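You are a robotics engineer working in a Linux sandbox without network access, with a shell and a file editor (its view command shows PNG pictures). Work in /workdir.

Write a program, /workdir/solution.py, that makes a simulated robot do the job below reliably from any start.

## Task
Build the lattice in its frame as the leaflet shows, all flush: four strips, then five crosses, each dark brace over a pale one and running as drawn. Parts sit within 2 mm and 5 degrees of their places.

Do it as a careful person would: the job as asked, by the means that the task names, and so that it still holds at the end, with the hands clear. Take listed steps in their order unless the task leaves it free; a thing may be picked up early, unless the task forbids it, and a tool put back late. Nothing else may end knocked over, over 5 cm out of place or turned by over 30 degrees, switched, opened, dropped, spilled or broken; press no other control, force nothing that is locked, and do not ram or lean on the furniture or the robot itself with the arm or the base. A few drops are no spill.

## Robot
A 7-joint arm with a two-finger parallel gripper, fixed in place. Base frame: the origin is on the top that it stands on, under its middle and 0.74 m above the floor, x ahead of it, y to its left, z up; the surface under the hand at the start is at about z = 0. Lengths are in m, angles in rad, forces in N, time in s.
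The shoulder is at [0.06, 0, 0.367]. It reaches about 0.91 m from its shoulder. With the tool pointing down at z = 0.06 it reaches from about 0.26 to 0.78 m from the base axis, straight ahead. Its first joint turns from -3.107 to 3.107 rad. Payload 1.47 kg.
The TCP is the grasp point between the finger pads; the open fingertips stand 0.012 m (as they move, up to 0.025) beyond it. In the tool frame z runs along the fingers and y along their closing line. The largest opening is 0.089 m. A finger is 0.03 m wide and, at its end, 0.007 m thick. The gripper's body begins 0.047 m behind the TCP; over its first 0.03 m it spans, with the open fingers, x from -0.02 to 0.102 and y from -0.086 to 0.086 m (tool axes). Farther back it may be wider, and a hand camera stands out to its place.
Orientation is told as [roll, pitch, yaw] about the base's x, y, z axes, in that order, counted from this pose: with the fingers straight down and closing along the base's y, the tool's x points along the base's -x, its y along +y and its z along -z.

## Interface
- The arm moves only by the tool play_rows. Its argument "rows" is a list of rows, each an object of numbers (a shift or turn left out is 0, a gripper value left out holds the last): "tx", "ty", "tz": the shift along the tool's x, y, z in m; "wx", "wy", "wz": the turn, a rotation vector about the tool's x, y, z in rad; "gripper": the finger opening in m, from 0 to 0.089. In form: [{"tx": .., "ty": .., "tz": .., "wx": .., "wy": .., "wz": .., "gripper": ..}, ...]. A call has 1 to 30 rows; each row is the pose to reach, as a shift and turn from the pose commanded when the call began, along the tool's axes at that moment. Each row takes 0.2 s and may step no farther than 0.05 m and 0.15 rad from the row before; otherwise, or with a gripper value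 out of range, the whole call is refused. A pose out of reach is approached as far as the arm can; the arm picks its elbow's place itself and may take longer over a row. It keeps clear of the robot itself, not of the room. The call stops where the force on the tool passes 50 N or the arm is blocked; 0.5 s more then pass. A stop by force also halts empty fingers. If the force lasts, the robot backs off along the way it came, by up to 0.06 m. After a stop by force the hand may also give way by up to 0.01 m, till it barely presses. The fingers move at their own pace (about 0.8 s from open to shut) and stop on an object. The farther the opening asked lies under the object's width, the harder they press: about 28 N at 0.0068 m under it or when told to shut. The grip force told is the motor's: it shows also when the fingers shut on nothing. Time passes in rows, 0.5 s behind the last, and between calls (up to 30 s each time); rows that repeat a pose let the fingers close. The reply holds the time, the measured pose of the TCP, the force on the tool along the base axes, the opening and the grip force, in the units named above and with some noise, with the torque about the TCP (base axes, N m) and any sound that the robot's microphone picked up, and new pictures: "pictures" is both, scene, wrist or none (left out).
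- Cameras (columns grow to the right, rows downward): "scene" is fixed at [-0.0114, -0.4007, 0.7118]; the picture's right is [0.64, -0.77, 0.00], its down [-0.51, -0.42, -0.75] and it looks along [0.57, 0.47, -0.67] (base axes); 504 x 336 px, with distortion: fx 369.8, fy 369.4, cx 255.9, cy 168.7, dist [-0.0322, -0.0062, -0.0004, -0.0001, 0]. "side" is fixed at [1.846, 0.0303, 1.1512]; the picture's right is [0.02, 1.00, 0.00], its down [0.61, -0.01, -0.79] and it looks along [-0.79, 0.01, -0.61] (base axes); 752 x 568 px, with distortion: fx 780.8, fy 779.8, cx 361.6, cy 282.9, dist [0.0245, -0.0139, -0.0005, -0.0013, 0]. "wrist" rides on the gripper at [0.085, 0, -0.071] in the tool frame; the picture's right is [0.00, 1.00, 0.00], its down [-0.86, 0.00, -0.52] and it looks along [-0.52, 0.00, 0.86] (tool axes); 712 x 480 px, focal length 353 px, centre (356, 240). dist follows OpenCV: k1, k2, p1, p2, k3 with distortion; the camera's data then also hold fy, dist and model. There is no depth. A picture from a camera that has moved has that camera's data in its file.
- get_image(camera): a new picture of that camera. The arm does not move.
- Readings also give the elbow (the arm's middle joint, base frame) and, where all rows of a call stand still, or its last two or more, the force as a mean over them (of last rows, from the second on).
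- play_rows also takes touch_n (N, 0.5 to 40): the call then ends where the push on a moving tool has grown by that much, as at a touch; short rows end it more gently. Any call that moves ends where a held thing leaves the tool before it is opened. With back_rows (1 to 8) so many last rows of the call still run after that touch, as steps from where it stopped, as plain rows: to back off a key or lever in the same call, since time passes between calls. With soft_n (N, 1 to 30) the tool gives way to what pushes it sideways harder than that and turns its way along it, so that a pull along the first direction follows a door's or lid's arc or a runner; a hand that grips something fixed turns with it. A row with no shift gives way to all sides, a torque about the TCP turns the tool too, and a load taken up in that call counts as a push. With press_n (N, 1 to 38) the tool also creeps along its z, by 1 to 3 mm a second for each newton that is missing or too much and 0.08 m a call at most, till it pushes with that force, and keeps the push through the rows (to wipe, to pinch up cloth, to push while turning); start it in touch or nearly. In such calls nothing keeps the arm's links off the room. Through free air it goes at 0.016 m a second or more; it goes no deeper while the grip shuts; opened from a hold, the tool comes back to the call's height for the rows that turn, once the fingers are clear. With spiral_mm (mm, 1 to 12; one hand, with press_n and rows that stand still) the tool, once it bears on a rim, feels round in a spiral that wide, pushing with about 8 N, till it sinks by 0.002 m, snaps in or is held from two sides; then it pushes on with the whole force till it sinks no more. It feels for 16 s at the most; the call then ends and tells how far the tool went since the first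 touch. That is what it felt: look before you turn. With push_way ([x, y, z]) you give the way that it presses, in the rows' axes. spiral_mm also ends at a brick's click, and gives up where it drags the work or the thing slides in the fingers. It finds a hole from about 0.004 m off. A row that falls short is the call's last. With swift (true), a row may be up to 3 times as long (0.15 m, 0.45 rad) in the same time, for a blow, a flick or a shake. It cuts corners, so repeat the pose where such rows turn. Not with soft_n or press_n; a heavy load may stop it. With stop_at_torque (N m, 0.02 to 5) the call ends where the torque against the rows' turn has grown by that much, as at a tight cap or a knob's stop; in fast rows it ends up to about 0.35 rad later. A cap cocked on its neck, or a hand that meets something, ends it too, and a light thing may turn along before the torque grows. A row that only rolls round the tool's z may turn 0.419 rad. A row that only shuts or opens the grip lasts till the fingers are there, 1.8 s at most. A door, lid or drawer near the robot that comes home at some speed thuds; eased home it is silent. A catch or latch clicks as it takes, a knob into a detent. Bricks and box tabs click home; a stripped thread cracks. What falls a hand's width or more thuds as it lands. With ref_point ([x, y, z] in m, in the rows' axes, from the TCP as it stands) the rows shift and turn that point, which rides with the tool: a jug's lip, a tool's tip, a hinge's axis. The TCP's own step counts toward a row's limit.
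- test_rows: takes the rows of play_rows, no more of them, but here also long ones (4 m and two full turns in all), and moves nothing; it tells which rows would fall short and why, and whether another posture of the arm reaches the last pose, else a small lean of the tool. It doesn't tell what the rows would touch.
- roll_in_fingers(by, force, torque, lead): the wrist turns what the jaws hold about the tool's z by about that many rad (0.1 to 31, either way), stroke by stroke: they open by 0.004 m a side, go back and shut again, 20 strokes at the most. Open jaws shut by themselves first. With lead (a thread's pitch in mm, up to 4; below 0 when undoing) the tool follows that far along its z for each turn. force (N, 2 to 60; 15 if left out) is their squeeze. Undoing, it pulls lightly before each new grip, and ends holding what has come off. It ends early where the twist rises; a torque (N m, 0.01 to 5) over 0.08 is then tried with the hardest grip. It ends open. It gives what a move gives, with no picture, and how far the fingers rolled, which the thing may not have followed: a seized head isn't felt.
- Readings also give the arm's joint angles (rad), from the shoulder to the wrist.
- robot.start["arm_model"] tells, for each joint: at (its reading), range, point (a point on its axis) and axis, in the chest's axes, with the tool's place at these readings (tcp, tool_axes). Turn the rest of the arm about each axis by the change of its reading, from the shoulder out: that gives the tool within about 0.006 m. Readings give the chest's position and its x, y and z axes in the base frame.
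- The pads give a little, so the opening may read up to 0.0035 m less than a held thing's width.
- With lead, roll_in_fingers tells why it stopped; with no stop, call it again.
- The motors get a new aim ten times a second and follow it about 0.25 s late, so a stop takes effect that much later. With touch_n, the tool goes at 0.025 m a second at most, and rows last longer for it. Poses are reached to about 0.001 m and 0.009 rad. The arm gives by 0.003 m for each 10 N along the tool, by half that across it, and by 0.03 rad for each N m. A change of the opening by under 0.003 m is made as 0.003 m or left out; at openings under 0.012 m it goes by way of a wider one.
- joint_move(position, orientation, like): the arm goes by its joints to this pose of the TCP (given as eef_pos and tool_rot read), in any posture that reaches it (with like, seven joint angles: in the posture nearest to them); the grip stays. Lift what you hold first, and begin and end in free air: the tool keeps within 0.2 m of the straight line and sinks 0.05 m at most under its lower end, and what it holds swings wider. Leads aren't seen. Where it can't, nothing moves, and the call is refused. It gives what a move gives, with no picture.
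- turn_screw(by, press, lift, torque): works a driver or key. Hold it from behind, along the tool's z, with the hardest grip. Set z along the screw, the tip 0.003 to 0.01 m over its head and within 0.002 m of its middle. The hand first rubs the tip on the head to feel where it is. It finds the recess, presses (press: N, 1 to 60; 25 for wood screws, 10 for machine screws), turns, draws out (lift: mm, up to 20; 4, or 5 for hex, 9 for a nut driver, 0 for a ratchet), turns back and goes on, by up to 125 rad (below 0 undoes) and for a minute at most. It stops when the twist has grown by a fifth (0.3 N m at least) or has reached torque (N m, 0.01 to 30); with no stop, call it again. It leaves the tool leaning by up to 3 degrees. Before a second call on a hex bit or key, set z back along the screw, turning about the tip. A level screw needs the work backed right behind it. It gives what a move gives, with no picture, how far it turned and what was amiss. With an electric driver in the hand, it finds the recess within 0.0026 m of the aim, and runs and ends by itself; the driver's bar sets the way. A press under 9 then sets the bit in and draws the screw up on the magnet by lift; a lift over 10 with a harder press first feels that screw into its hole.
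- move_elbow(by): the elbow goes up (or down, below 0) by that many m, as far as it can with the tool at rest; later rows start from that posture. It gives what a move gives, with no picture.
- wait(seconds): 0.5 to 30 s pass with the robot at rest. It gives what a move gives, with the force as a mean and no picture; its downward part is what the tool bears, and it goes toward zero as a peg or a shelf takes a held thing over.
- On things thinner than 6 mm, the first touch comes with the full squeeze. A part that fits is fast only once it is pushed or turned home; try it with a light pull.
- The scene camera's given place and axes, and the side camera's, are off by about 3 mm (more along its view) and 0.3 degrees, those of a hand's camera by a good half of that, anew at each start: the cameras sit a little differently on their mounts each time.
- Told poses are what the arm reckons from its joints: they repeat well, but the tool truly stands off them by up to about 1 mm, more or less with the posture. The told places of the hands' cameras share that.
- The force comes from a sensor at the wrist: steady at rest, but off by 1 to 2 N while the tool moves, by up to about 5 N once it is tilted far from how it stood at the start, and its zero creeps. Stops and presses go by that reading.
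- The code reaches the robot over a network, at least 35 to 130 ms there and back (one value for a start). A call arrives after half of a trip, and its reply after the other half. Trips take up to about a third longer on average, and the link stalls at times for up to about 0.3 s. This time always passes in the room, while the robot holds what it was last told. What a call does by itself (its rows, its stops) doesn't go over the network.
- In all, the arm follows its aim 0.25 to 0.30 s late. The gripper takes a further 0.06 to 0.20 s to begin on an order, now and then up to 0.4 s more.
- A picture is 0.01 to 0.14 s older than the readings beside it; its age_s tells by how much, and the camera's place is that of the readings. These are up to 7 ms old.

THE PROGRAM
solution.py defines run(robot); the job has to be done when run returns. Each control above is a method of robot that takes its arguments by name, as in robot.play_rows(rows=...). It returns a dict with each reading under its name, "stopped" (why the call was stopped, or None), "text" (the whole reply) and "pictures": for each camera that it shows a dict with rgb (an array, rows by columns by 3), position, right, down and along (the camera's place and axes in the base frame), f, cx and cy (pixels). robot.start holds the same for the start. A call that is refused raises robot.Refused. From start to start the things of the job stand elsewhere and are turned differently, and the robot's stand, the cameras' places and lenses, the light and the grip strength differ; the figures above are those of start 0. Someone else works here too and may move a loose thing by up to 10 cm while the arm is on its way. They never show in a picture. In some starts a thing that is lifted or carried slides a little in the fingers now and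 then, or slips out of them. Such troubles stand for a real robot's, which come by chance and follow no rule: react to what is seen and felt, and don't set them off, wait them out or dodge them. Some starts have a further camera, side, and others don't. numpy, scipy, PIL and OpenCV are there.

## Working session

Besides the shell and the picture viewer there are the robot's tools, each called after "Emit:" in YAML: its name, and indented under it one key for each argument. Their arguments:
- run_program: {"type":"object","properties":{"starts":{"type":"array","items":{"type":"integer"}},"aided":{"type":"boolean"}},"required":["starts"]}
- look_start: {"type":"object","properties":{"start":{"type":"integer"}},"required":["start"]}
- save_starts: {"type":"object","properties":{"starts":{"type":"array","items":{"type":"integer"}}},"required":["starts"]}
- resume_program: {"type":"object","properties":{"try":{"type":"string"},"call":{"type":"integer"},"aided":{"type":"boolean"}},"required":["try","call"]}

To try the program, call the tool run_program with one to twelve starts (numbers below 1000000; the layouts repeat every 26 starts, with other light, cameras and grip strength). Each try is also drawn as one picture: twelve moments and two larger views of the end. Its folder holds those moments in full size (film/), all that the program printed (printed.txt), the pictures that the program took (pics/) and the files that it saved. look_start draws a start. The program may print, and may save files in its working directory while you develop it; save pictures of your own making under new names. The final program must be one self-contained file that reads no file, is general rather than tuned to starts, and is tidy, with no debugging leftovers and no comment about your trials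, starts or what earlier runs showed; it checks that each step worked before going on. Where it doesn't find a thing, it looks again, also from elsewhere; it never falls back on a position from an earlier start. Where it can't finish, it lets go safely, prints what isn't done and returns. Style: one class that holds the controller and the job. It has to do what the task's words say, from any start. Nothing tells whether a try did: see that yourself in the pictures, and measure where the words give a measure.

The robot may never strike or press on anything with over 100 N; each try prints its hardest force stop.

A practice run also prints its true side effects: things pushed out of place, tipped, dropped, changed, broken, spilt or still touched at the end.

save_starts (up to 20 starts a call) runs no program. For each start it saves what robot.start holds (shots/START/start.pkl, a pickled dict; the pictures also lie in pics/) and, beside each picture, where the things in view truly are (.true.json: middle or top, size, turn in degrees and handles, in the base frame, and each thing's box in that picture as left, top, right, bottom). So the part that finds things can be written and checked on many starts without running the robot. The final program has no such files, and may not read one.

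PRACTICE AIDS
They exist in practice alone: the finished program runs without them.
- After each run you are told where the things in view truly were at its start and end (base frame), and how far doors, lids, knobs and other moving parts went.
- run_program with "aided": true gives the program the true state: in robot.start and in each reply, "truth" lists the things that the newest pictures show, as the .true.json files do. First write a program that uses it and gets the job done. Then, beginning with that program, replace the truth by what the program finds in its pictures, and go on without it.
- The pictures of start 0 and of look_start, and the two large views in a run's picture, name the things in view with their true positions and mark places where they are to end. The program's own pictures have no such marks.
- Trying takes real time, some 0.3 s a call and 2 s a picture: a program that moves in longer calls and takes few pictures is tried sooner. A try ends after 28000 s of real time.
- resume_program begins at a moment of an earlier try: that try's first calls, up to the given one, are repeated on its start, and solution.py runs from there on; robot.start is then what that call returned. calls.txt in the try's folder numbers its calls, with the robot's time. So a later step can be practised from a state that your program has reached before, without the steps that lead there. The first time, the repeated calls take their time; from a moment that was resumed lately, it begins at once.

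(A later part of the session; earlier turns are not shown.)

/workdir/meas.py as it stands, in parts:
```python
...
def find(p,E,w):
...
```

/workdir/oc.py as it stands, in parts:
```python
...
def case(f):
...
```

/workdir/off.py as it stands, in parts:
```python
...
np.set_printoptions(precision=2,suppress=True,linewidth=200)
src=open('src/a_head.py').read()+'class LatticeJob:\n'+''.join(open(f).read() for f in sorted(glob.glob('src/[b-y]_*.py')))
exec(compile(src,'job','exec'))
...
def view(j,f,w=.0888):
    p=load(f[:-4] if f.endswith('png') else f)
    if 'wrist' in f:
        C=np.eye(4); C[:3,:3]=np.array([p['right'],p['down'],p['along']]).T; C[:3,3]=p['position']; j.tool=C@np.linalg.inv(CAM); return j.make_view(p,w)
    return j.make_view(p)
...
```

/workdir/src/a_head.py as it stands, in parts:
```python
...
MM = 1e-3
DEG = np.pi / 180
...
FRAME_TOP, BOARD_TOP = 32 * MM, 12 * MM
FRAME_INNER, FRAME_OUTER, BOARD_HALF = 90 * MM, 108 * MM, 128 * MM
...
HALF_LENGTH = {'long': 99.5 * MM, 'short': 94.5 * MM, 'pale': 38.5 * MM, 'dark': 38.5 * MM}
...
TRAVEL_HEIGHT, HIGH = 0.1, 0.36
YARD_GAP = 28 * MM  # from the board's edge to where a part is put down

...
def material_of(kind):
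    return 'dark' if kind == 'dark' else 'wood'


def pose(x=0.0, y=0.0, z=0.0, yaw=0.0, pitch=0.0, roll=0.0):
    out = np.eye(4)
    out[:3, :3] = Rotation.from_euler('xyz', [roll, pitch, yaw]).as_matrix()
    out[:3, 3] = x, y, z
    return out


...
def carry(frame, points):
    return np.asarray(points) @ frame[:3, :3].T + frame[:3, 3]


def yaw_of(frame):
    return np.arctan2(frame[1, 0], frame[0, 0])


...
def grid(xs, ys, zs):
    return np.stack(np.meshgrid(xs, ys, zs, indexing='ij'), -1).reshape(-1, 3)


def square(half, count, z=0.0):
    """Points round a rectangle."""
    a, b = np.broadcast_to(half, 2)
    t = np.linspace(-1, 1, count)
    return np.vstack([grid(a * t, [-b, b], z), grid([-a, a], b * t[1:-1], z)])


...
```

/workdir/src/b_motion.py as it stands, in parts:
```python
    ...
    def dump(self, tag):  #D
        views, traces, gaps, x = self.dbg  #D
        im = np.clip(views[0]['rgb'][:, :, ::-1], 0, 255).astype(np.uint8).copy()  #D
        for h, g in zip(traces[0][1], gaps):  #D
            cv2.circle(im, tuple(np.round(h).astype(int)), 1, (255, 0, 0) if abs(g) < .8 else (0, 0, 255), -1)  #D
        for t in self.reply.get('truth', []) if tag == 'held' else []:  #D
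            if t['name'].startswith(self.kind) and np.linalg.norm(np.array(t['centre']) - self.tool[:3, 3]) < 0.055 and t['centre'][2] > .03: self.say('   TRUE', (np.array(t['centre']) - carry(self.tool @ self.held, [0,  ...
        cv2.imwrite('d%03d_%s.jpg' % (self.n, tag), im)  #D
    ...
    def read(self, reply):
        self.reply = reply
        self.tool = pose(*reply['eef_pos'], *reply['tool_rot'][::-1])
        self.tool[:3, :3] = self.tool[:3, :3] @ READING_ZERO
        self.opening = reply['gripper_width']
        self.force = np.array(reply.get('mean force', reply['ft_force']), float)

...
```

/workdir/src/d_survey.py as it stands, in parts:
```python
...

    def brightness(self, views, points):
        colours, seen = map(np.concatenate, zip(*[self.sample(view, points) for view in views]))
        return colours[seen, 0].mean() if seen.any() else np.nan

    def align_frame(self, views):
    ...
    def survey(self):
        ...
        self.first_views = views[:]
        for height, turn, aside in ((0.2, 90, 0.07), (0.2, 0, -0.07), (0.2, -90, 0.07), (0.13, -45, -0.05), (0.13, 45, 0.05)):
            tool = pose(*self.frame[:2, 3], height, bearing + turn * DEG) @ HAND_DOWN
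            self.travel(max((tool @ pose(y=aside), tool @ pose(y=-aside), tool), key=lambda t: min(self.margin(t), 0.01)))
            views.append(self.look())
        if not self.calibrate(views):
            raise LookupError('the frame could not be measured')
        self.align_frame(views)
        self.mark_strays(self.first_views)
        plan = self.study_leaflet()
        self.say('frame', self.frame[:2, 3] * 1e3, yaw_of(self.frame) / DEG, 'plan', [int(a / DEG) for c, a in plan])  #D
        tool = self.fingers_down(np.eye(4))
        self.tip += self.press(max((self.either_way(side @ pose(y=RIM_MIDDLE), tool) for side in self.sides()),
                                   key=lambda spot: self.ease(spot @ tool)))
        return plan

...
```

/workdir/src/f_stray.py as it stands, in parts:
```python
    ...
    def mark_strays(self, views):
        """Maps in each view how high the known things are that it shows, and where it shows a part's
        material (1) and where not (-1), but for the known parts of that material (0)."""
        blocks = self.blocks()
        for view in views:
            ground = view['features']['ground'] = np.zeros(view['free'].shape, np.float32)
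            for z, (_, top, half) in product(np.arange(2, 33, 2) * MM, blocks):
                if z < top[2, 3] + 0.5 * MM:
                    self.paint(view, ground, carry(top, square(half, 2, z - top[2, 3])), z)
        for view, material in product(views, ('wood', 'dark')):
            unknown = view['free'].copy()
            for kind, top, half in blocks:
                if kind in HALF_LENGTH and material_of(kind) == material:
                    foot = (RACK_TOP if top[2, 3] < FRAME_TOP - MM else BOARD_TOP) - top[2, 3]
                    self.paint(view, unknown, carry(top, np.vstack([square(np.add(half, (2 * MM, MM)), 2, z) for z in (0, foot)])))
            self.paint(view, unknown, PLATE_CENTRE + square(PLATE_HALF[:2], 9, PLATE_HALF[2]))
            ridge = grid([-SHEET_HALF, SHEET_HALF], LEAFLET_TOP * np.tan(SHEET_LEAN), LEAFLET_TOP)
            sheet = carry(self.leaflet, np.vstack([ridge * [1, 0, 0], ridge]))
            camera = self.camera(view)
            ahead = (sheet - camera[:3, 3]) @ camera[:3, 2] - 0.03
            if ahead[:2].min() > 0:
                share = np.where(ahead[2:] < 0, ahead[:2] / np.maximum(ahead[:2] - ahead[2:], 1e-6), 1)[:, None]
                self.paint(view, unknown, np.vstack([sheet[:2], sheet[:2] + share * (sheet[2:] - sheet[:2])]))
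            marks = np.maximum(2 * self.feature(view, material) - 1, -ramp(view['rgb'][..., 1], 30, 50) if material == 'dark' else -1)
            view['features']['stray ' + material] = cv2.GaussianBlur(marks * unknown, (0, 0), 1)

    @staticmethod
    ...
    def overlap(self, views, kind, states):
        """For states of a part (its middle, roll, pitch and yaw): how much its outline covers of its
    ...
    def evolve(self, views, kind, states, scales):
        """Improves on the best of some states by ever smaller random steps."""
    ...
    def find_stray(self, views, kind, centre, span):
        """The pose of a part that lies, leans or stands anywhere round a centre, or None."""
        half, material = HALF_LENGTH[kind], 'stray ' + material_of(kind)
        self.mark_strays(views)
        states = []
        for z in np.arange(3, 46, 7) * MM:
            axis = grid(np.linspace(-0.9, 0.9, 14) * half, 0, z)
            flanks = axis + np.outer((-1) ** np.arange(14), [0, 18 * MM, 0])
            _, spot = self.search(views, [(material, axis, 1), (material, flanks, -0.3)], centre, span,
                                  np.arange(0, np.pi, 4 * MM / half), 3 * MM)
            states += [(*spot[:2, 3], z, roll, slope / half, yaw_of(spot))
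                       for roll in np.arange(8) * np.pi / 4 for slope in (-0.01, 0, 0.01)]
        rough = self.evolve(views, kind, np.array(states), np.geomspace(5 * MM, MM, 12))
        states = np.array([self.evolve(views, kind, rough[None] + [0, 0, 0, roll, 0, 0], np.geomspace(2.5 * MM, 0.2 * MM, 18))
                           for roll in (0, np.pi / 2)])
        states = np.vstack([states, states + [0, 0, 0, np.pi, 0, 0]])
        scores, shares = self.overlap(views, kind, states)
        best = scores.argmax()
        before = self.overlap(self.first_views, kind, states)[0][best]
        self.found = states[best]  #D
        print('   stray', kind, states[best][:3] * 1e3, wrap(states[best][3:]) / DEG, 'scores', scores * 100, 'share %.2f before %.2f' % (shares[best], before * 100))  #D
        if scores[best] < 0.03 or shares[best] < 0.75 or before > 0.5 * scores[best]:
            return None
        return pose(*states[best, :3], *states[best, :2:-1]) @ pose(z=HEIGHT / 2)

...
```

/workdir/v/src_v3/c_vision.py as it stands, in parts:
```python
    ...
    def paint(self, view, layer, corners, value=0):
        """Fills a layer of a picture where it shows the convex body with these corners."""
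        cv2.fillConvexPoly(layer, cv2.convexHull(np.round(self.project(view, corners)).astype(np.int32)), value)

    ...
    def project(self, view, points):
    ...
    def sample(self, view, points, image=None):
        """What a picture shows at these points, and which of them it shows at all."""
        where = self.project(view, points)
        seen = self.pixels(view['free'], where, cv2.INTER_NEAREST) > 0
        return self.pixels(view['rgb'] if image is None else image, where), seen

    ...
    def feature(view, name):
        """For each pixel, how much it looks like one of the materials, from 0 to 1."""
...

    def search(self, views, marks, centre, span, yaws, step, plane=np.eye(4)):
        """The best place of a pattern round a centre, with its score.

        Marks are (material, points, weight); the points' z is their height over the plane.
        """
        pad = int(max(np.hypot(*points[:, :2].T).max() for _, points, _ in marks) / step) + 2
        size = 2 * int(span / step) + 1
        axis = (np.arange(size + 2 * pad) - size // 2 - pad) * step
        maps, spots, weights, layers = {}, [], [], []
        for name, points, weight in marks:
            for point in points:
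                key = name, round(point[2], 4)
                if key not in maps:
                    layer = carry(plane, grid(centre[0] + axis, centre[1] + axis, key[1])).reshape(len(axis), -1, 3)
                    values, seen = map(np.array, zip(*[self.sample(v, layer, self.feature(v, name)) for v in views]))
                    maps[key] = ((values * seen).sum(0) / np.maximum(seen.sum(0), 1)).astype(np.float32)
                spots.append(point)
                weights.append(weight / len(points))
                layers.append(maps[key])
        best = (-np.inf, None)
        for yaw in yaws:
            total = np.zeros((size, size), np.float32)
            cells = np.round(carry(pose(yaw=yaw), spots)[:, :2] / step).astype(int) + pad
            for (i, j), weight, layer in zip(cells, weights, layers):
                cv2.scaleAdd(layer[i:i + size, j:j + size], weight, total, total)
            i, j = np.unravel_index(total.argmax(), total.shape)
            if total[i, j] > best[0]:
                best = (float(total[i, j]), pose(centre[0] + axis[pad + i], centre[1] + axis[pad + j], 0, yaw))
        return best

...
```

View /workdir/v/a.png

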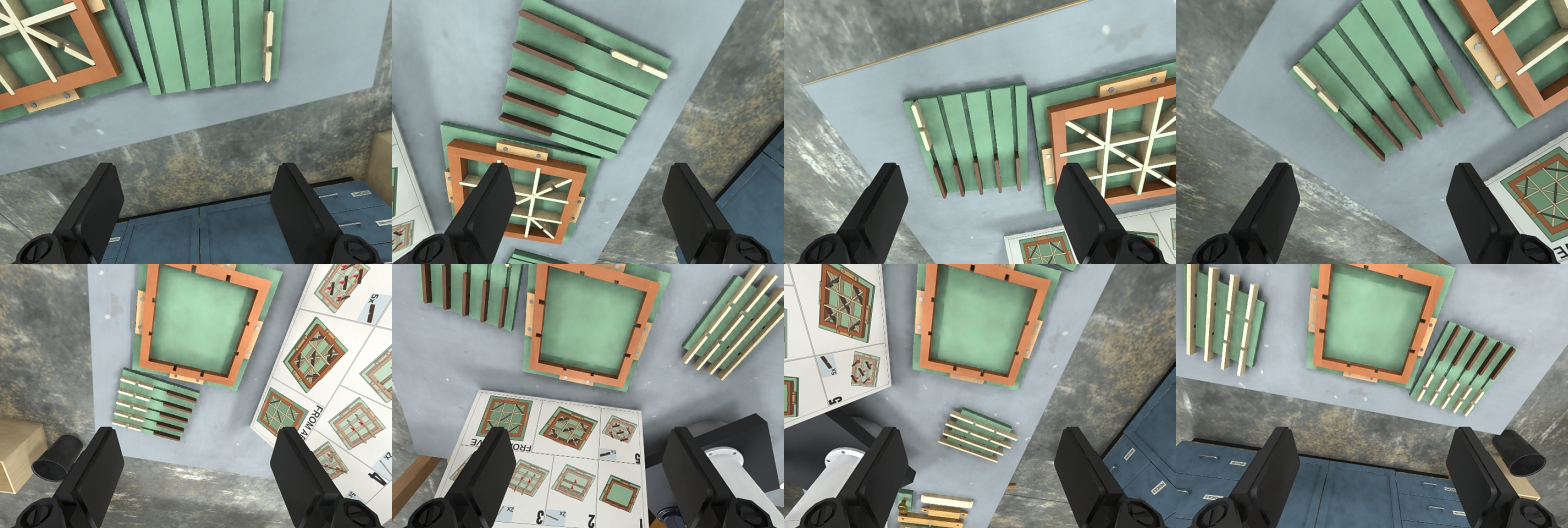

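```bash
cd /workdir; rm -rf v/src_v4; cp -r src v/src_v4; python3 - <<'E'
import re
def sub(f,a,b,n=1):
    s=open(f).read(); assert s.count(a)==n,(f,a,s.count(a)); open(f,'w').write(s.replace(a,b))
f='src/c_vision.py'
sub(f,'''    def search(self, views, marks, centre, span, yaws, step, plane=np.eye(4)):
        """The best place of a pattern round a centre, with its score.

        Marks are (material, points, weight); the points' z is their height over the plane.
        """
''','''    def mosaic(self, views, name, points):
        """How much these points look like a material, as a mean over the pictures that show them."""
        values, seen = map(np.array, zip(*[self.sample(view, points, self.feature(view, name)) for view in views]))
        return ((values * seen).sum(0) / np.maximum(seen.sum(0), 1)).astype(np.float32)

    def search(self, views, marks, centre, span, yaws, step, plane=np.eye(4), earlier=()):
        """The best place of a pattern round a centre, with its score.

        Marks are (material, points, weight); the points' z is their height over the plane. What the
        earlier pictures show too does not count.
        """
''')
sub(f,'''                    values, seen = map(np.array, zip(*[self.sample(v, layer, self.feature(v, name)) for v in views]))
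                    maps[key] = ((values * seen).sum(0) / np.maximum(seen.sum(0), 1)).astype(np.float32)
''','''                    maps[key] = self.mosaic(views, name, layer)
                    if earlier:
                        maps[key] = np.minimum(maps[key], 1 - 2 * self.mosaic(earlier, name, layer))
''')
f='src/f_stray.py'
sub(f,'''        states = []
        for z in np.arange(3, 46, 7) * MM:
            axis = grid(np.linspace(-0.9, 0.9, 14) * half, 0, z)
            flanks = axis + np.outer((-1) ** np.arange(14), [0, 18 * MM, 0])
            _, spot = self.search(views, [(material, axis, 1), (material, flanks, -0.3)], centre, span,
                                  np.arange(0, np.pi, 4 * MM / half), 3 * MM)
            states += [(*spot[:2, 3], z, roll, slope / half, yaw_of(spot))
                       for roll in np.arange(8) * np.pi / 4 for slope in (-0.01, 0, 0.01)]
''','''        finds = []
        for z in np.arange(3, 46, 7) * MM:
            axis = grid(np.linspace(-0.9, 0.9, 14) * half, 0, z)
            flanks = axis + np.outer((-1) ** np.arange(14), [0, 18 * MM, 0])
            score, spot = self.search(views, [(material, axis, 1), (material, flanks, -FLANK)], centre, span,
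                                      np.arange(0, np.pi, 4 * MM / half), 3 * MM, earlier=self.first_views)
            finds.append((score, pose(z=z) @ spot))
        contrast, clearest = max(finds, key=lambda find: find[0])
        self.contrast = contrast  #D
        states = [(*spot[:3, 3], roll, slope / half, yaw_of(spot))
                  for _, spot in finds if np.linalg.norm(spot[:2, 3] - clearest[:2, 3]) < half
                  for roll in np.arange(8) * np.pi / 4 for slope in (-0.01, 0, 0.01)]
''')
sub(f,"'share %.2f before %.2f' % (shares[best], before * 100))","'share %.2f before %.2f contrast %.2f' % (shares[best], before * 100, contrast))")
sub(f,'''        before = self.overlap(self.first_views, kind, states)[0][best]
''','''        before = self.overlap(self.first_views, kind, states)[0][best]
        self.numbers = contrast, scores[best], shares[best], before  #D
''')
sub('src/a_head.py',"YARD_GAP =","FLANK = 0.6\nYARD_GAP =")
E
cat > ob.py <<'E'
"""offline: all stray cases with real first views"""
from oc import *
import io,contextlib,off
from multiprocessing import Pool
cache={}
def full(f):
    j=case(f); d=os.path.dirname(f)
    if d not in cache:
        cache.clear()
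        j.gain=j.views[0]['gain']; keep=j.taken,j.done; j.taken,j.done=set(),[]
        vs=[view(j,p) for p in sorted(glob.glob(d+'/pics/*_wrist.png'))[1:5]]
        j.mark_strays(vs); j.taken,j.done=keep; cache[d]=vs
    j.first_views=cache[d]; return j
def one(f):
    j=full(f)
    t=min(j.true,key=lambda t:np.linalg.norm(np.array(t['centre'])-j.c['centre'])) if j.true else None
    if t and np.linalg.norm((np.array(t['centre'])-j.c['centre'])[:2])>.14: t=None
    with contextlib.redirect_stdout(io.StringIO()) as o: p=j.find_stray(j.views,j.kind,j.c['centre'],SPAN)
    e=(j.found[:3]-t['centre'])*1e3 if t else np.full(3,np.nan)
    return dict(f=f,kind=j.kind,tilt=t and t['tilt'],ok=p is not None,e=e,num=np.array(j.numbers),found=j.found,n=len(j.true))
if __name__=='__main__':
    SPAN=float(sys.argv[1]); off.FLANK=float(sys.argv[2])
    fs=sorted(glob.glob('runs/*/case*.pkl'))
    fs=[f for f in fs if not('023_start13' in f and int(os.path.basename(f)[4:-4])>650) and not('023_start2/' in f and 600<int(os.path.basename(f)[4:-4])) and '027_start23' not in f and '027_start24' not in f and glob.glob(os.path.dirname(f)+'/pics/*_wrist.png')]
    fs=fs[::int(sys.argv[3])]+['runs/027_start2/case283.pkl','runs/027_start2/case292.pkl']
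    R=Pool(2).map(one,fs,chunksize=4); pickle.dump(R,open('v/ob.pkl','wb'))
    good=[r for r in R if abs(r['e']).max()<4]
    print(len(R),'cases',len(good),'good',sum(r['ok'] for r in good),'accepted')
    for k in HALF_LENGTH:
        N=np.array([r['num'] for r in good if r['kind']==k])
        if len(N): print(k,len(N),'contrast',np.percentile(N[:,0],[0,5,50]),'before max',(N[:,3]/N[:,1]).max())
    for r in R:
        if not abs(r['e']).max()<4 or not r['ok']: print(r['f'][5:],r['kind'],r['tilt'],r['ok'],'e',r['e'],'num',r['num'],r['found'][:3],r['n'])
E
ls runs/*/case*.pkl | grep -v "027_start2[34]" | wc -l; time python3 ob.py 0.15 0.6 1 2>&1 | tail -50
```

```text
235
167 cases 161 good 161 accepted
long 41 contrast [1.15 1.32 1.57] before max 0.014815995133359369
short 25 contrast [1.03 1.22 1.59] before max -0.00379870849427616
pale 46 contrast [0.79 1.03 1.59] before max -0.018961991981060057
dark 49 contrast [1.12 1.13 1.54] before max 0.08656837585357875
025_start12/case212.pkl short None True e [nan nan nan] num [ 1.6   0.26  1.   -0.17] [ 0.36 -0.03  0.02] 1
025_start12/case560.pkl pale None True e [nan nan nan] num [ 1.6   0.23  0.99 -0.24] [0.63 0.29 0.  ] 1
025_start20/case250.pkl pale 29 False e [-22.73 122.94 -20.83] num [ 0.96 -0.01  0.65 -0.09] [0.44 0.14 0.02] 1
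027_start18/case297.pkl pale None False e [nan nan nan] num [0.99 0.08 0.84 0.04] [ 0.87 -0.05  0.01] 1
027_start2/case292.pkl pale None True e [nan nan nan] num [ 0.78  0.29  0.93 -0.1 ] [ 0.96 -0.07  0.03] 1
027_start2/case292.pkl pale None True e [nan nan nan] num [ 0.78  0.29  0.93 -0.1 ] [ 0.96 -0.07  0.03] 1
real	0m57.663s
user	1m48.482s
sys	0m3.845s
```

```bash
cd /workdir; grep -n -A6 "^\[250 " runs/025_start20/log.txt | cut -c1-200; python3 - <<'E'
from ob import *
j=full('runs/025_start20/case250.pkl'); print(j.c['centre'],j.true)
j.find_stray(j.views,j.kind,j.c['centre'],.15)
t=j.true[0]
paint(j,np.r_[t['centre'],0,0,t['yaw']*DEG],'v/a.png',2,100)
E
```

```text
129:[250 498s]    truly [459.  19.  38.] 125.0 29 [0.011, 0.066]
130-   stray pale [458.42  19.37  38.26] [  0.23 -27.78 123.93] scores [9.34 8.49 9.33 7.84] share 0.99 before -15.66
131:[250 498s] ANYHOW [8.82 0.07 6.74] lean 0 opening 16.1 bite 19.4
132-[253 510s] stop stopped in row 17: the force on the tool changed by as much  [0.09 0.79 0.72] [458.2  18.5  57.2] []
133-[254 512s]    width 6.0 short by 0.0
134-[256 515s] SET DOWN merit 19.06  tool 28 [538.88 211.56  26.75]
135-[258 522s] stop stopped in row 14: the force on the tool changed by as much  [ 0.7  1.6 -0.7] [538.7 211.9  29. ] []
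136-[258 522s]    short by 2.2
137-[268 539s]    truly [545. 205.  10.] 135.0 0 [0.0, 0.02]
[ 0.47 -0.01  0.01] [{'name': 'pale brace', 'centre': [0.459, 0.019, 0.038], 'size': [0.077, 0.006, 0.02], 'yaw': 125.0, 'tilt': 29, 'foot_top_z': [0.011, 0.066]}]
   stray pale [436.27 141.94  17.17] [-142.96   -5.85   31.16] scores [-0.93 -1.9  -1.47 -1.72] share 0.65 before -9.38 contrast 0.96
```

View /workdir/v/a.png

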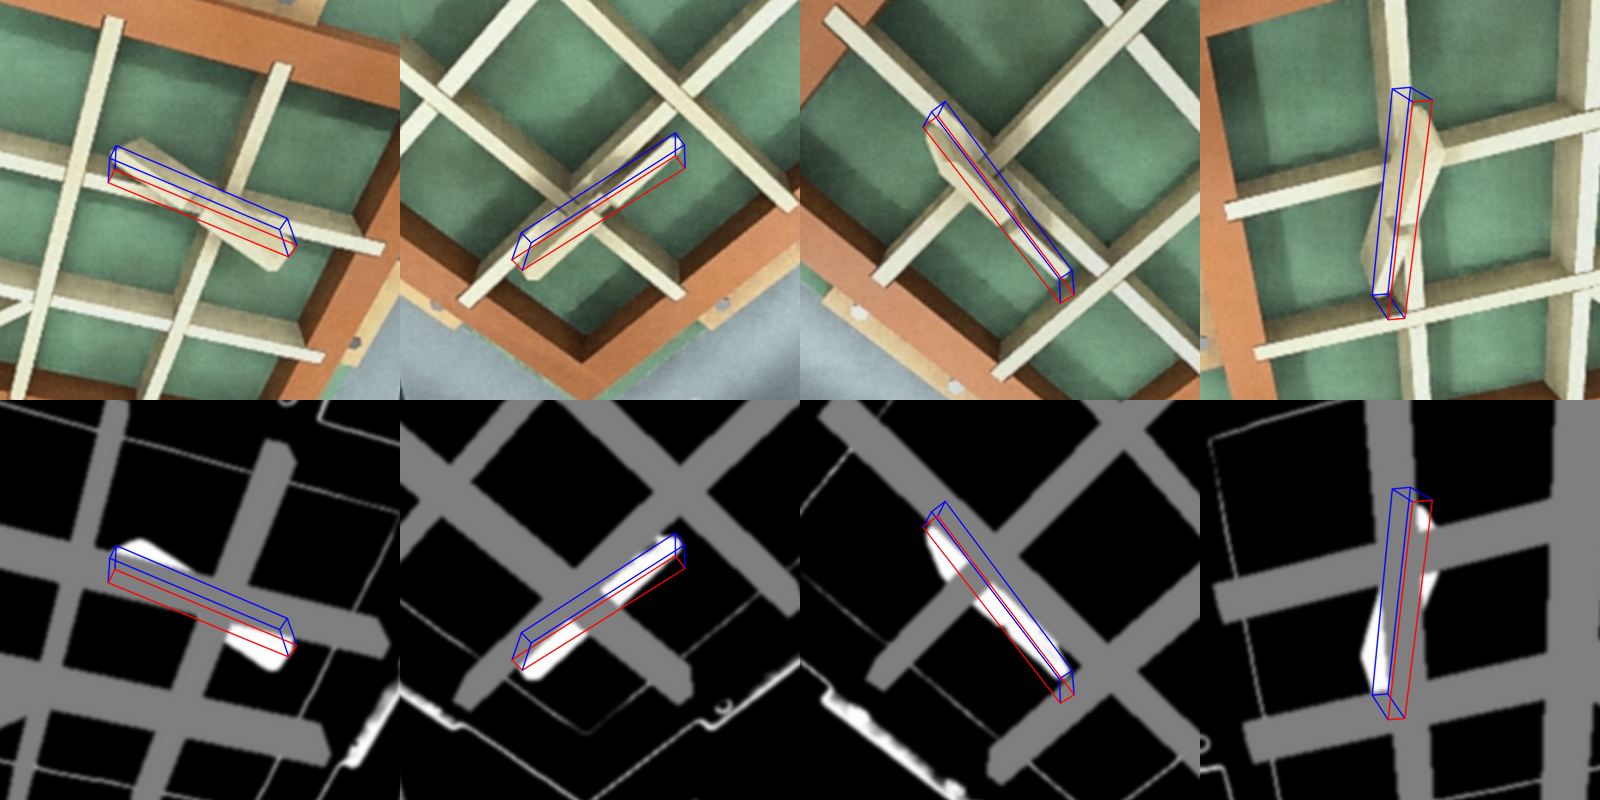

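```bash
cd /workdir; python3 - <<'E'
def sub(f,a,b,n=1):
    s=open(f).read(); assert s.count(a)==n,(f,a,s.count(a)); open(f,'w').write(s.replace(a,b))
f='src/f_stray.py'
s=open(f).read()
a=s.index("        finds = []\n"); b=s.index("        rough = self.evolve(")
s=s[:a]+'''        states = []
        for z in np.arange(3, 46, 7) * MM:
            axis = grid(np.linspace(-0.9, 0.9, 14) * half, 0, z)
            flanks = axis + np.outer((-1) ** np.arange(14), [0, 18 * MM, 0])
            _, spot = self.search(views, [(material, axis, 1), (material, flanks, -0.3)], centre, span,
                                  np.arange(0, np.pi, 4 * MM / half), 3 * MM, earlier=self.first_views)
            states += [(*spot[:2, 3], z, roll, slope / half, yaw_of(spot))
                       for roll in np.arange(8) * np.pi / 4 for slope in (-0.01, 0, 0.01)]
'''+s[b:]
open(f,'w').write(s)
sub(f,"'share %.2f before %.2f contrast %.2f' % (shares[best], before * 100, contrast))","'share %.2f before %.2f' % (shares[best], before * 100))")
sub(f,"self.numbers = contrast, scores[best]","self.numbers = max(float(self.sample(v, states[best:best + 1, :3], v['features']['crowd ' + material_of(kind)])[0][0]) for v in views), scores[best]")
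sub(f,'''            view['features']['stray ' + material] = cv2.GaussianBlur(marks * unknown, (0, 0), 1)
''','''            crowd = cv2.GaussianBlur(np.maximum(marks, 0) * unknown, (0, 0), 40)  # a patch wider than any part
            view['features']['crowd ' + material] = crowd  #D
            view['features']['stray ' + material] = cv2.GaussianBlur(np.where(crowd > 0.4, -1, marks) * unknown, (0, 0), 1)
''')
sub('src/a_head.py',"FLANK = 0.6\n","")
sub('ob.py',"np.percentile(N[:,0],[0,5,50])","np.percentile(N[:,0],[50,95,100])")
E
time python3 ob.py 0.15 0.6 1 2>&1 | tail -20;  time python3 ob.py 0.4 0.6 3 2>&1 | tail -20
```

```text
167 cases 161 good 161 accepted
long 41 contrast [0.24 0.28 0.32] before max 0.014815995133359369
short 25 contrast [0.2  0.29 0.29] before max -0.00379870849427616
pale 46 contrast [0.15 0.25 0.27] before max -0.018961991981060057
dark 49 contrast [0.13 0.24 0.27] before max 0.08656837585357875
025_start12/case212.pkl short None True e [nan nan nan] num [ 0.24  0.24  0.96 -0.17] [ 0.36 -0.03  0.02] 1
025_start12/case560.pkl pale None True e [nan nan nan] num [ 0.28  0.23  0.99 -0.24] [0.63 0.29 0.  ] 1
027_start18/case289.pkl pale 0 True e [  79.98 -250.23    6.21] num [ 0.33  0.17  0.99 -0.16] [0.79 0.08 0.02] 1
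027_start18/case297.pkl pale None False e [nan nan nan] num [ 0.35  0.02  0.64 -0.01] [0.93 0.1  0.06] 1
027_start2/case292.pkl pale None True e [nan nan nan] num [ 0.38  0.28  0.95 -0.1 ] [ 0.96 -0.08  0.02] 1
027_start2/case292.pkl pale None True e [nan nan nan] num [ 0.38  0.28  0.95 -0.1 ] [ 0.96 -0.08  0.02] 1
57 cases 52 good 52 accepted
long 13 contrast [0.25 0.27 0.28] before max -0.37207316245696753
short 8 contrast [0.21 0.28 0.29] before max -0.00379870849427616
pale 13 contrast [0.19 0.24 0.25] before max -0.03804006191748737
dark 18 contrast [0.14 0.24 0.25] before max -0.09640612408159473
025_start12/case409.pkl pale 0 True e [-495.38  161.96  -28.32] num [ 0.11  0.04  0.95 -0.05] [0.   0.27 0.01] 1
025_start15/case278.pkl pale 0 False e [  67.87 -412.16  -22.84] num [ 0.06  0.02  0.95 -0.07] [ 0.55 -0.42  0.02] 1
025_start25/case051.pkl long 90 True e [ 74.21 297.87   3.8 ] num [ 0.15  0.08  0.92 -0.11] [0.54 0.03 0.01] 1
025_start25/case289.pkl short 90 False e [ 353.11 -250.88   18.53] num [ 0.13  0.01  0.67 -0.06] [ 0.8  -0.23  0.02] 1
027_start2/case292.pkl pale None True e [nan nan nan] num [ 0.08  0.11  0.99 -0.01] [0.79 0.22 0.02] 1
real	1m5.027s
user	2m5.317s
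sys	0m3.400s

real	0m39.350s
user	1m15.743s
sys	0m1.792s
```

```bash
cd /workdir; python3 - <<'E'
from ob import *
rows=[]
for f in ('runs/027_start18/case289.pkl','runs/027_start2/case292.pkl'):
    j=full(f); print(j.c['centre'],j.true)
    j.find_stray(j.views,j.kind,j.c['centre'],.15)
    ims=[];fs=[]
    for v in j.views:
        im=np.clip(v['rgb'][:,:,::-1],0,255).astype(np.uint8).copy(); ft=cv2.cvtColor(((v['features']['stray wood']+1)*127).astype(np.uint8),cv2.COLOR_GRAY2BGR)
        for i in (im,ft): cv2.circle(i,tuple(j.project(v,j.found[:3]).astype(int)),12,(0,0,255),3)
        ims.append(cv2.resize(im,None,fx=.5,fy=.5,interpolation=cv2.INTER_AREA)); fs.append(cv2.resize(ft,None,fx=.5,fy=.5,interpolation=cv2.INTER_AREA))
    rows+=[np.hstack(ims),np.hstack(fs)]
cv2.imwrite('v/a.png',np.vstack(rows))
E
grep -n -A3 "^\[289 " runs/027_start18/log.txt | cut -c1-200
```

```text
[0.68 0.25 0.01] [{'name': 'pale brace', 'centre': [0.714, 0.327, 0.018], 'size': [0.077, 0.006, 0.02], 'yaw': 139.0, 'tilt': 0, 'foot_top_z': [0.008, 0.028]}]
   stray pale [793.98  76.77  24.21] [-164.43    2.57   49.95] scores [16.9  16.8  16.52 16.42] share 0.99 before -15.53
[0.87 0.04 0.01] [{'name': 'pale brace', 'centre': [0.786, 0.218, 0.018], 'size': [0.077, 0.006, 0.02], 'yaw': 128.0, 'tilt': 0, 'foot_top_z': [0.008, 0.028]}]
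   stray pale [963.56 -82.69  22.42] [72.99 20.78 81.95] scores [28.24 27.48 27.53 27.69] share 0.95 before -9.81
176:[289 546s]    truly [714. 327.  18.] 139.0 0 [0.008, 0.028]
177-   stray pale [794.95  75.08  22.32] [-162.53    1.5    47.05] scores [17.6  17.59 17.21 17.19] share 1.00 before -14.41
178-[297 560s]    truly [714. 327.  18.] 139.0 0 [0.008, 0.028]
179-   stray pale [871.09 -50.01  15.26] [-90.13  20.06  47.07] scores [7.55 7.03 7.27 7.26] share 0.84 before 4.76
```

View /workdir/v/a.png

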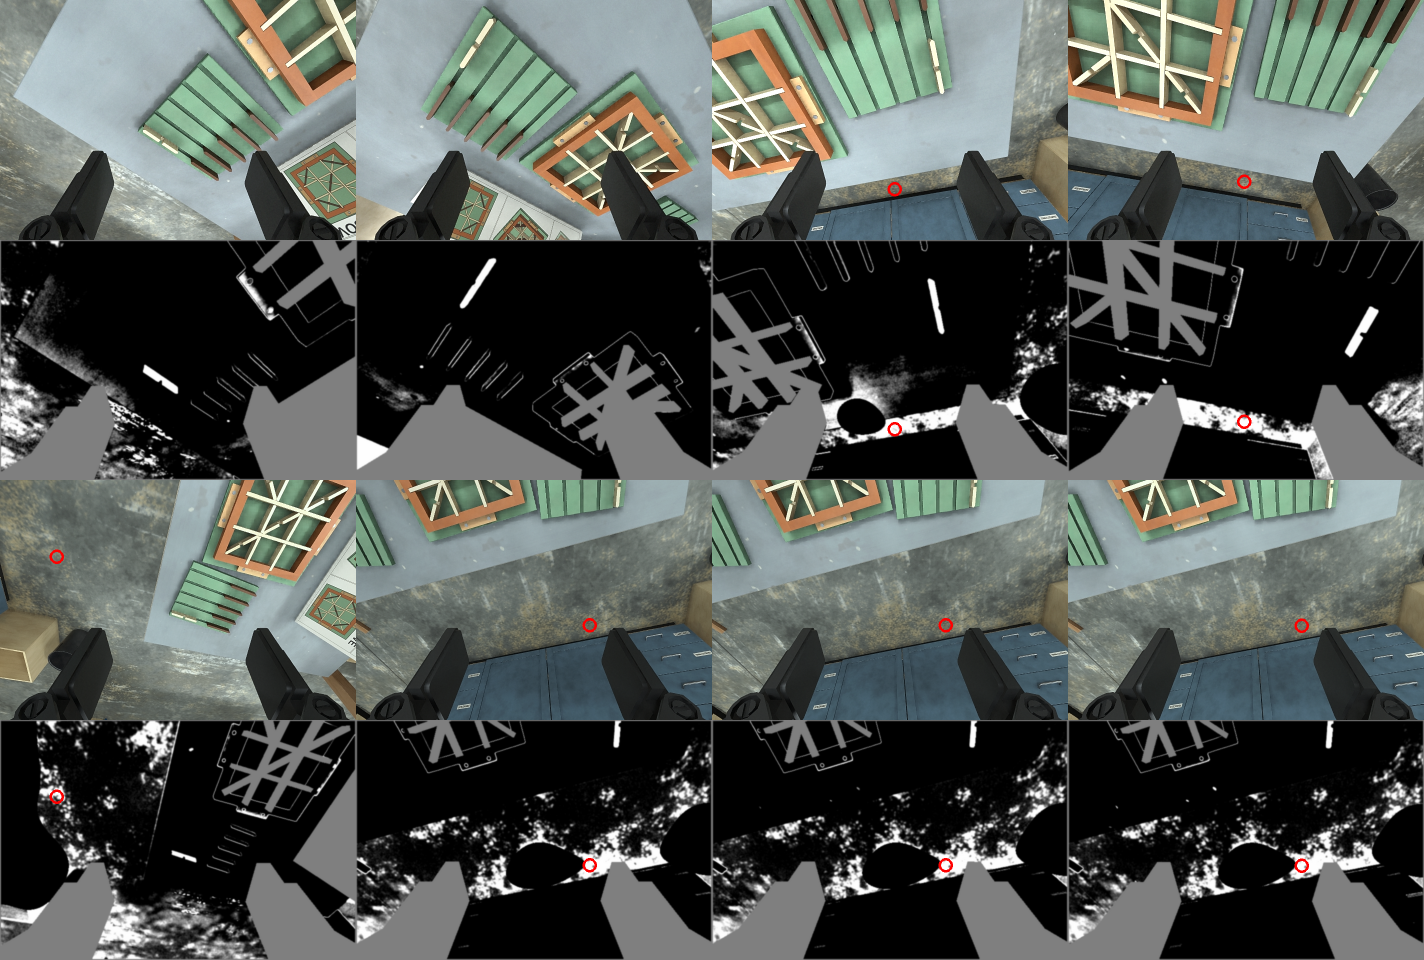

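```bash
cd /workdir; python3 - <<'E'
def sub(f,a,b,n=1):
    s=open(f).read(); assert s.count(a)==n,(f,a,s.count(a)); open(f,'w').write(s.replace(a,b))
f='src/f_stray.py'
sub(f,'''            crowd = cv2.GaussianBlur(np.maximum(marks, 0) * unknown, (0, 0), 40)  # a patch wider than any part
            view['features']['crowd ' + material] = crowd  #D
            view['features']['stray ' + material] = cv2.GaussianBlur(np.where(crowd > 0.4, -1, marks) * unknown, (0, 0), 1)
''','''            view['features']['stray ' + material] = cv2.GaussianBlur(marks * unknown, (0, 0), 1)

    def mark_clutter(self, views):
        """Maps, before anything is moved, what could be taken for a part: other wood, and all beyond the bench."""
        self.mark_strays(views)
        ring = carry(self.frame, square(BOARD_HALF + 0.03, 12, -FRAME_TOP))
        bench = np.median(self.colours(views, ring), axis=0)
        for view in views:
            ratio = np.log((cv2.blur(view['rgb'], (7, 7)) + 4) / (bench + 4))
            alike = (np.ptp(ratio, axis=2) < 0.1) & (abs(ratio[..., 1]) < 0.45) | (view['features']['ground'] > 0)
            _, patches = cv2.connectedComponents(cv2.erode(alike.astype(np.uint8), np.ones((9, 9))))
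            largest = patches == np.bincount(patches[patches > 0], minlength=2).argmax()
            inside = cv2.fillConvexPoly(np.zeros_like(view['free']), cv2.convexHull(cv2.findNonZero(largest.astype(np.uint8))), 1)
            beyond = (cv2.dilate(inside, np.ones((13, 13))) == 0) & (view['free'] > 0)
            view['features']['stray wood'][beyond] = view['features']['stray dark'][beyond] = 1
''')
sub(f,"self.numbers = max(float(self.sample(v, states[best:best + 1, :3], v['features']['crowd ' + material_of(kind)])[0][0]) for v in views), scores[best]","self.numbers = 0, scores[best]")
f='src/d_survey.py'
sub(f,'''    def brightness(self, views, points):
        colours, seen = map(np.concatenate, zip(*[self.sample(view, points) for view in views]))
        return colours[seen, 0].mean() if seen.any() else np.nan
''','''    def colours(self, views, points):
        colours, seen = map(np.concatenate, zip(*[self.sample(view, points) for view in views]))
        return colours[seen] if seen.any() else np.full((1, 3), np.nan)

    def brightness(self, views, points):
        return self.colours(views, points)[:, 0].mean()
''')
sub(f,"self.mark_strays(self.first_views)","self.mark_clutter(self.first_views)")
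sub('ob.py',"j.mark_strays(vs)","j.mark_clutter(vs)")
E
python3 - <<'E'
from ob import *
ds={}
for f in sorted(glob.glob('runs/*/case*.pkl')):
    d=os.path.dirname(f)
    if glob.glob(d+'/pics/*_wrist.png'): ds[int(d.split('start')[1])]=f
print(sorted(ds))
ims=[]
for s,f in sorted(ds.items()):
    j=full(f)
    for v in j.first_views:
        im=np.clip(v['rgb'][:,:,::-1],0,255).astype(np.uint8).copy()
        m=(v['features']['stray wood']==1)&(v['features']['stray dark']==1); im[m]=im[m]//2+np.uint8([0,0,110])
        ims.append(cv2.resize(im,None,fx=.27,fy=.27,interpolation=cv2.INTER_AREA))
while len(ims)%8: ims.append(ims[0]*0)
cv2.imwrite('v/a.png',np.vstack([np.hstack(ims[k:k+8]) for k in range(0,len(ims),8)]))
E
```

```text
[2, 3, 4, 7, 9, 10, 12, 13, 14, 15, 16, 17, 18, 20, 23, 24, 25]
```

View /workdir/v/a.png

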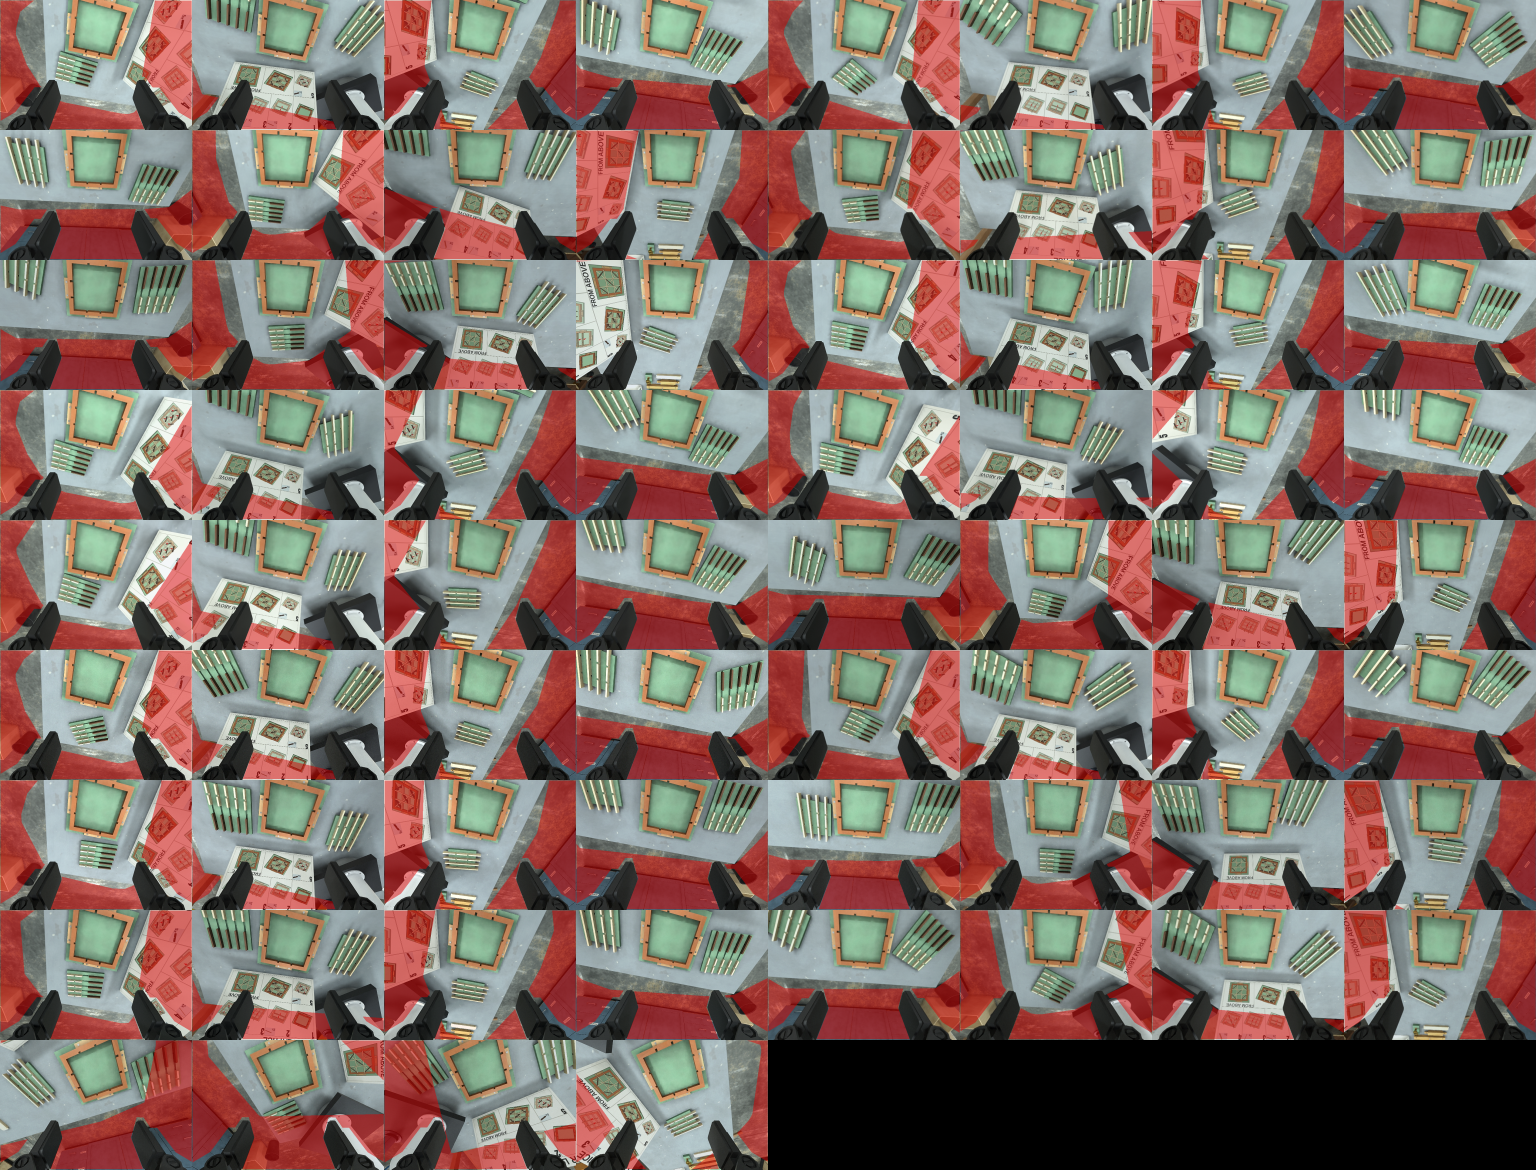

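```bash
cd /workdir; python3 - <<'E'
f='src/f_stray.py'
s=open(f).read()
a=s.index("            ratio = np.log((cv2.blur"); b=s.index("            view['features']['stray wood'][beyond]")
s=s[:a]+'''            ratio = np.log((cv2.blur(view['rgb'], (5, 5)) + 4) / (bench + 4))
            alike = (np.ptp(ratio, axis=2) < 0.06) & (abs(ratio[..., 1]) < 0.3) | (view['features']['ground'] > 0)
            core = cv2.morphologyEx(alike.astype(np.uint8), cv2.MORPH_OPEN, np.ones((21, 21)))
            inside = cv2.fillConvexPoly(core, cv2.convexHull(cv2.findNonZero(core)), 1) if core.any() else view['free']
            beyond = (cv2.dilate(inside, np.ones((9, 9))) == 0) & (view['free'] > 0)
'''+s[b:]
open(f,'w').write(s)
E
cat > ob2.py <<'E'
from ob import *
ds={}
for f in sorted(glob.glob('runs/*/case*.pkl')):
    d=os.path.dirname(f)
    if glob.glob(d+'/pics/*_wrist.png'): ds[int(d.split('start')[1])]=f
ims=[]
for s,f in sorted(ds.items()):
    j=full(f)
    for v in j.first_views:
        im=np.clip(v['rgb'][:,:,::-1],0,255).astype(np.uint8).copy()
        m=(v['features']['stray wood']==1)&(v['features']['stray dark']==1); im[m]=im[m]//2+np.uint8([0,0,110])
        ims.append(cv2.resize(im,None,fx=.24,fy=.24,interpolation=cv2.INTER_AREA))
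while len(ims)%8: ims.append(ims[0]*0)
cv2.imwrite('v/a.png',np.vstack([np.hstack(ims[k:k+8]) for k in range(0,len(ims),8)]))
E
python3 ob2.py;  python3 ob.py 0.15 0.6 1 2>&1 | tail -20
```

```text
167 cases 161 good 161 accepted
long 41 contrast [0. 0. 0.] before max 0.014815995133359369
short 25 contrast [0. 0. 0.] before max -0.00379870849427616
pale 46 contrast [0. 0. 0.] before max -0.018961991981060057
dark 49 contrast [0. 0. 0.] before max 0.08656837585357875
025_start12/case212.pkl short None True e [nan nan nan] num [ 0.    0.26  1.   -0.17] [ 0.36 -0.03  0.02] 1
025_start12/case560.pkl pale None True e [nan nan nan] num [ 0.    0.23  0.99 -0.24] [0.63 0.29 0.  ] 1
027_start18/case289.pkl pale 0 False e [  79.51 -250.28    5.64] num [0.   0.18 1.   0.16] [0.79 0.08 0.02] 1
027_start18/case297.pkl pale None True e [nan nan nan] num [0.   0.04 0.85 0.  ] [0.9  0.21 0.04] 1
027_start2/case292.pkl pale None True e [nan nan nan] num [ 0.    0.1   0.97 -0.01] [0.79 0.22 0.02] 1
027_start2/case292.pkl pale None True e [nan nan nan] num [ 0.    0.1   0.97 -0.01] [0.79 0.22 0.02] 1
```

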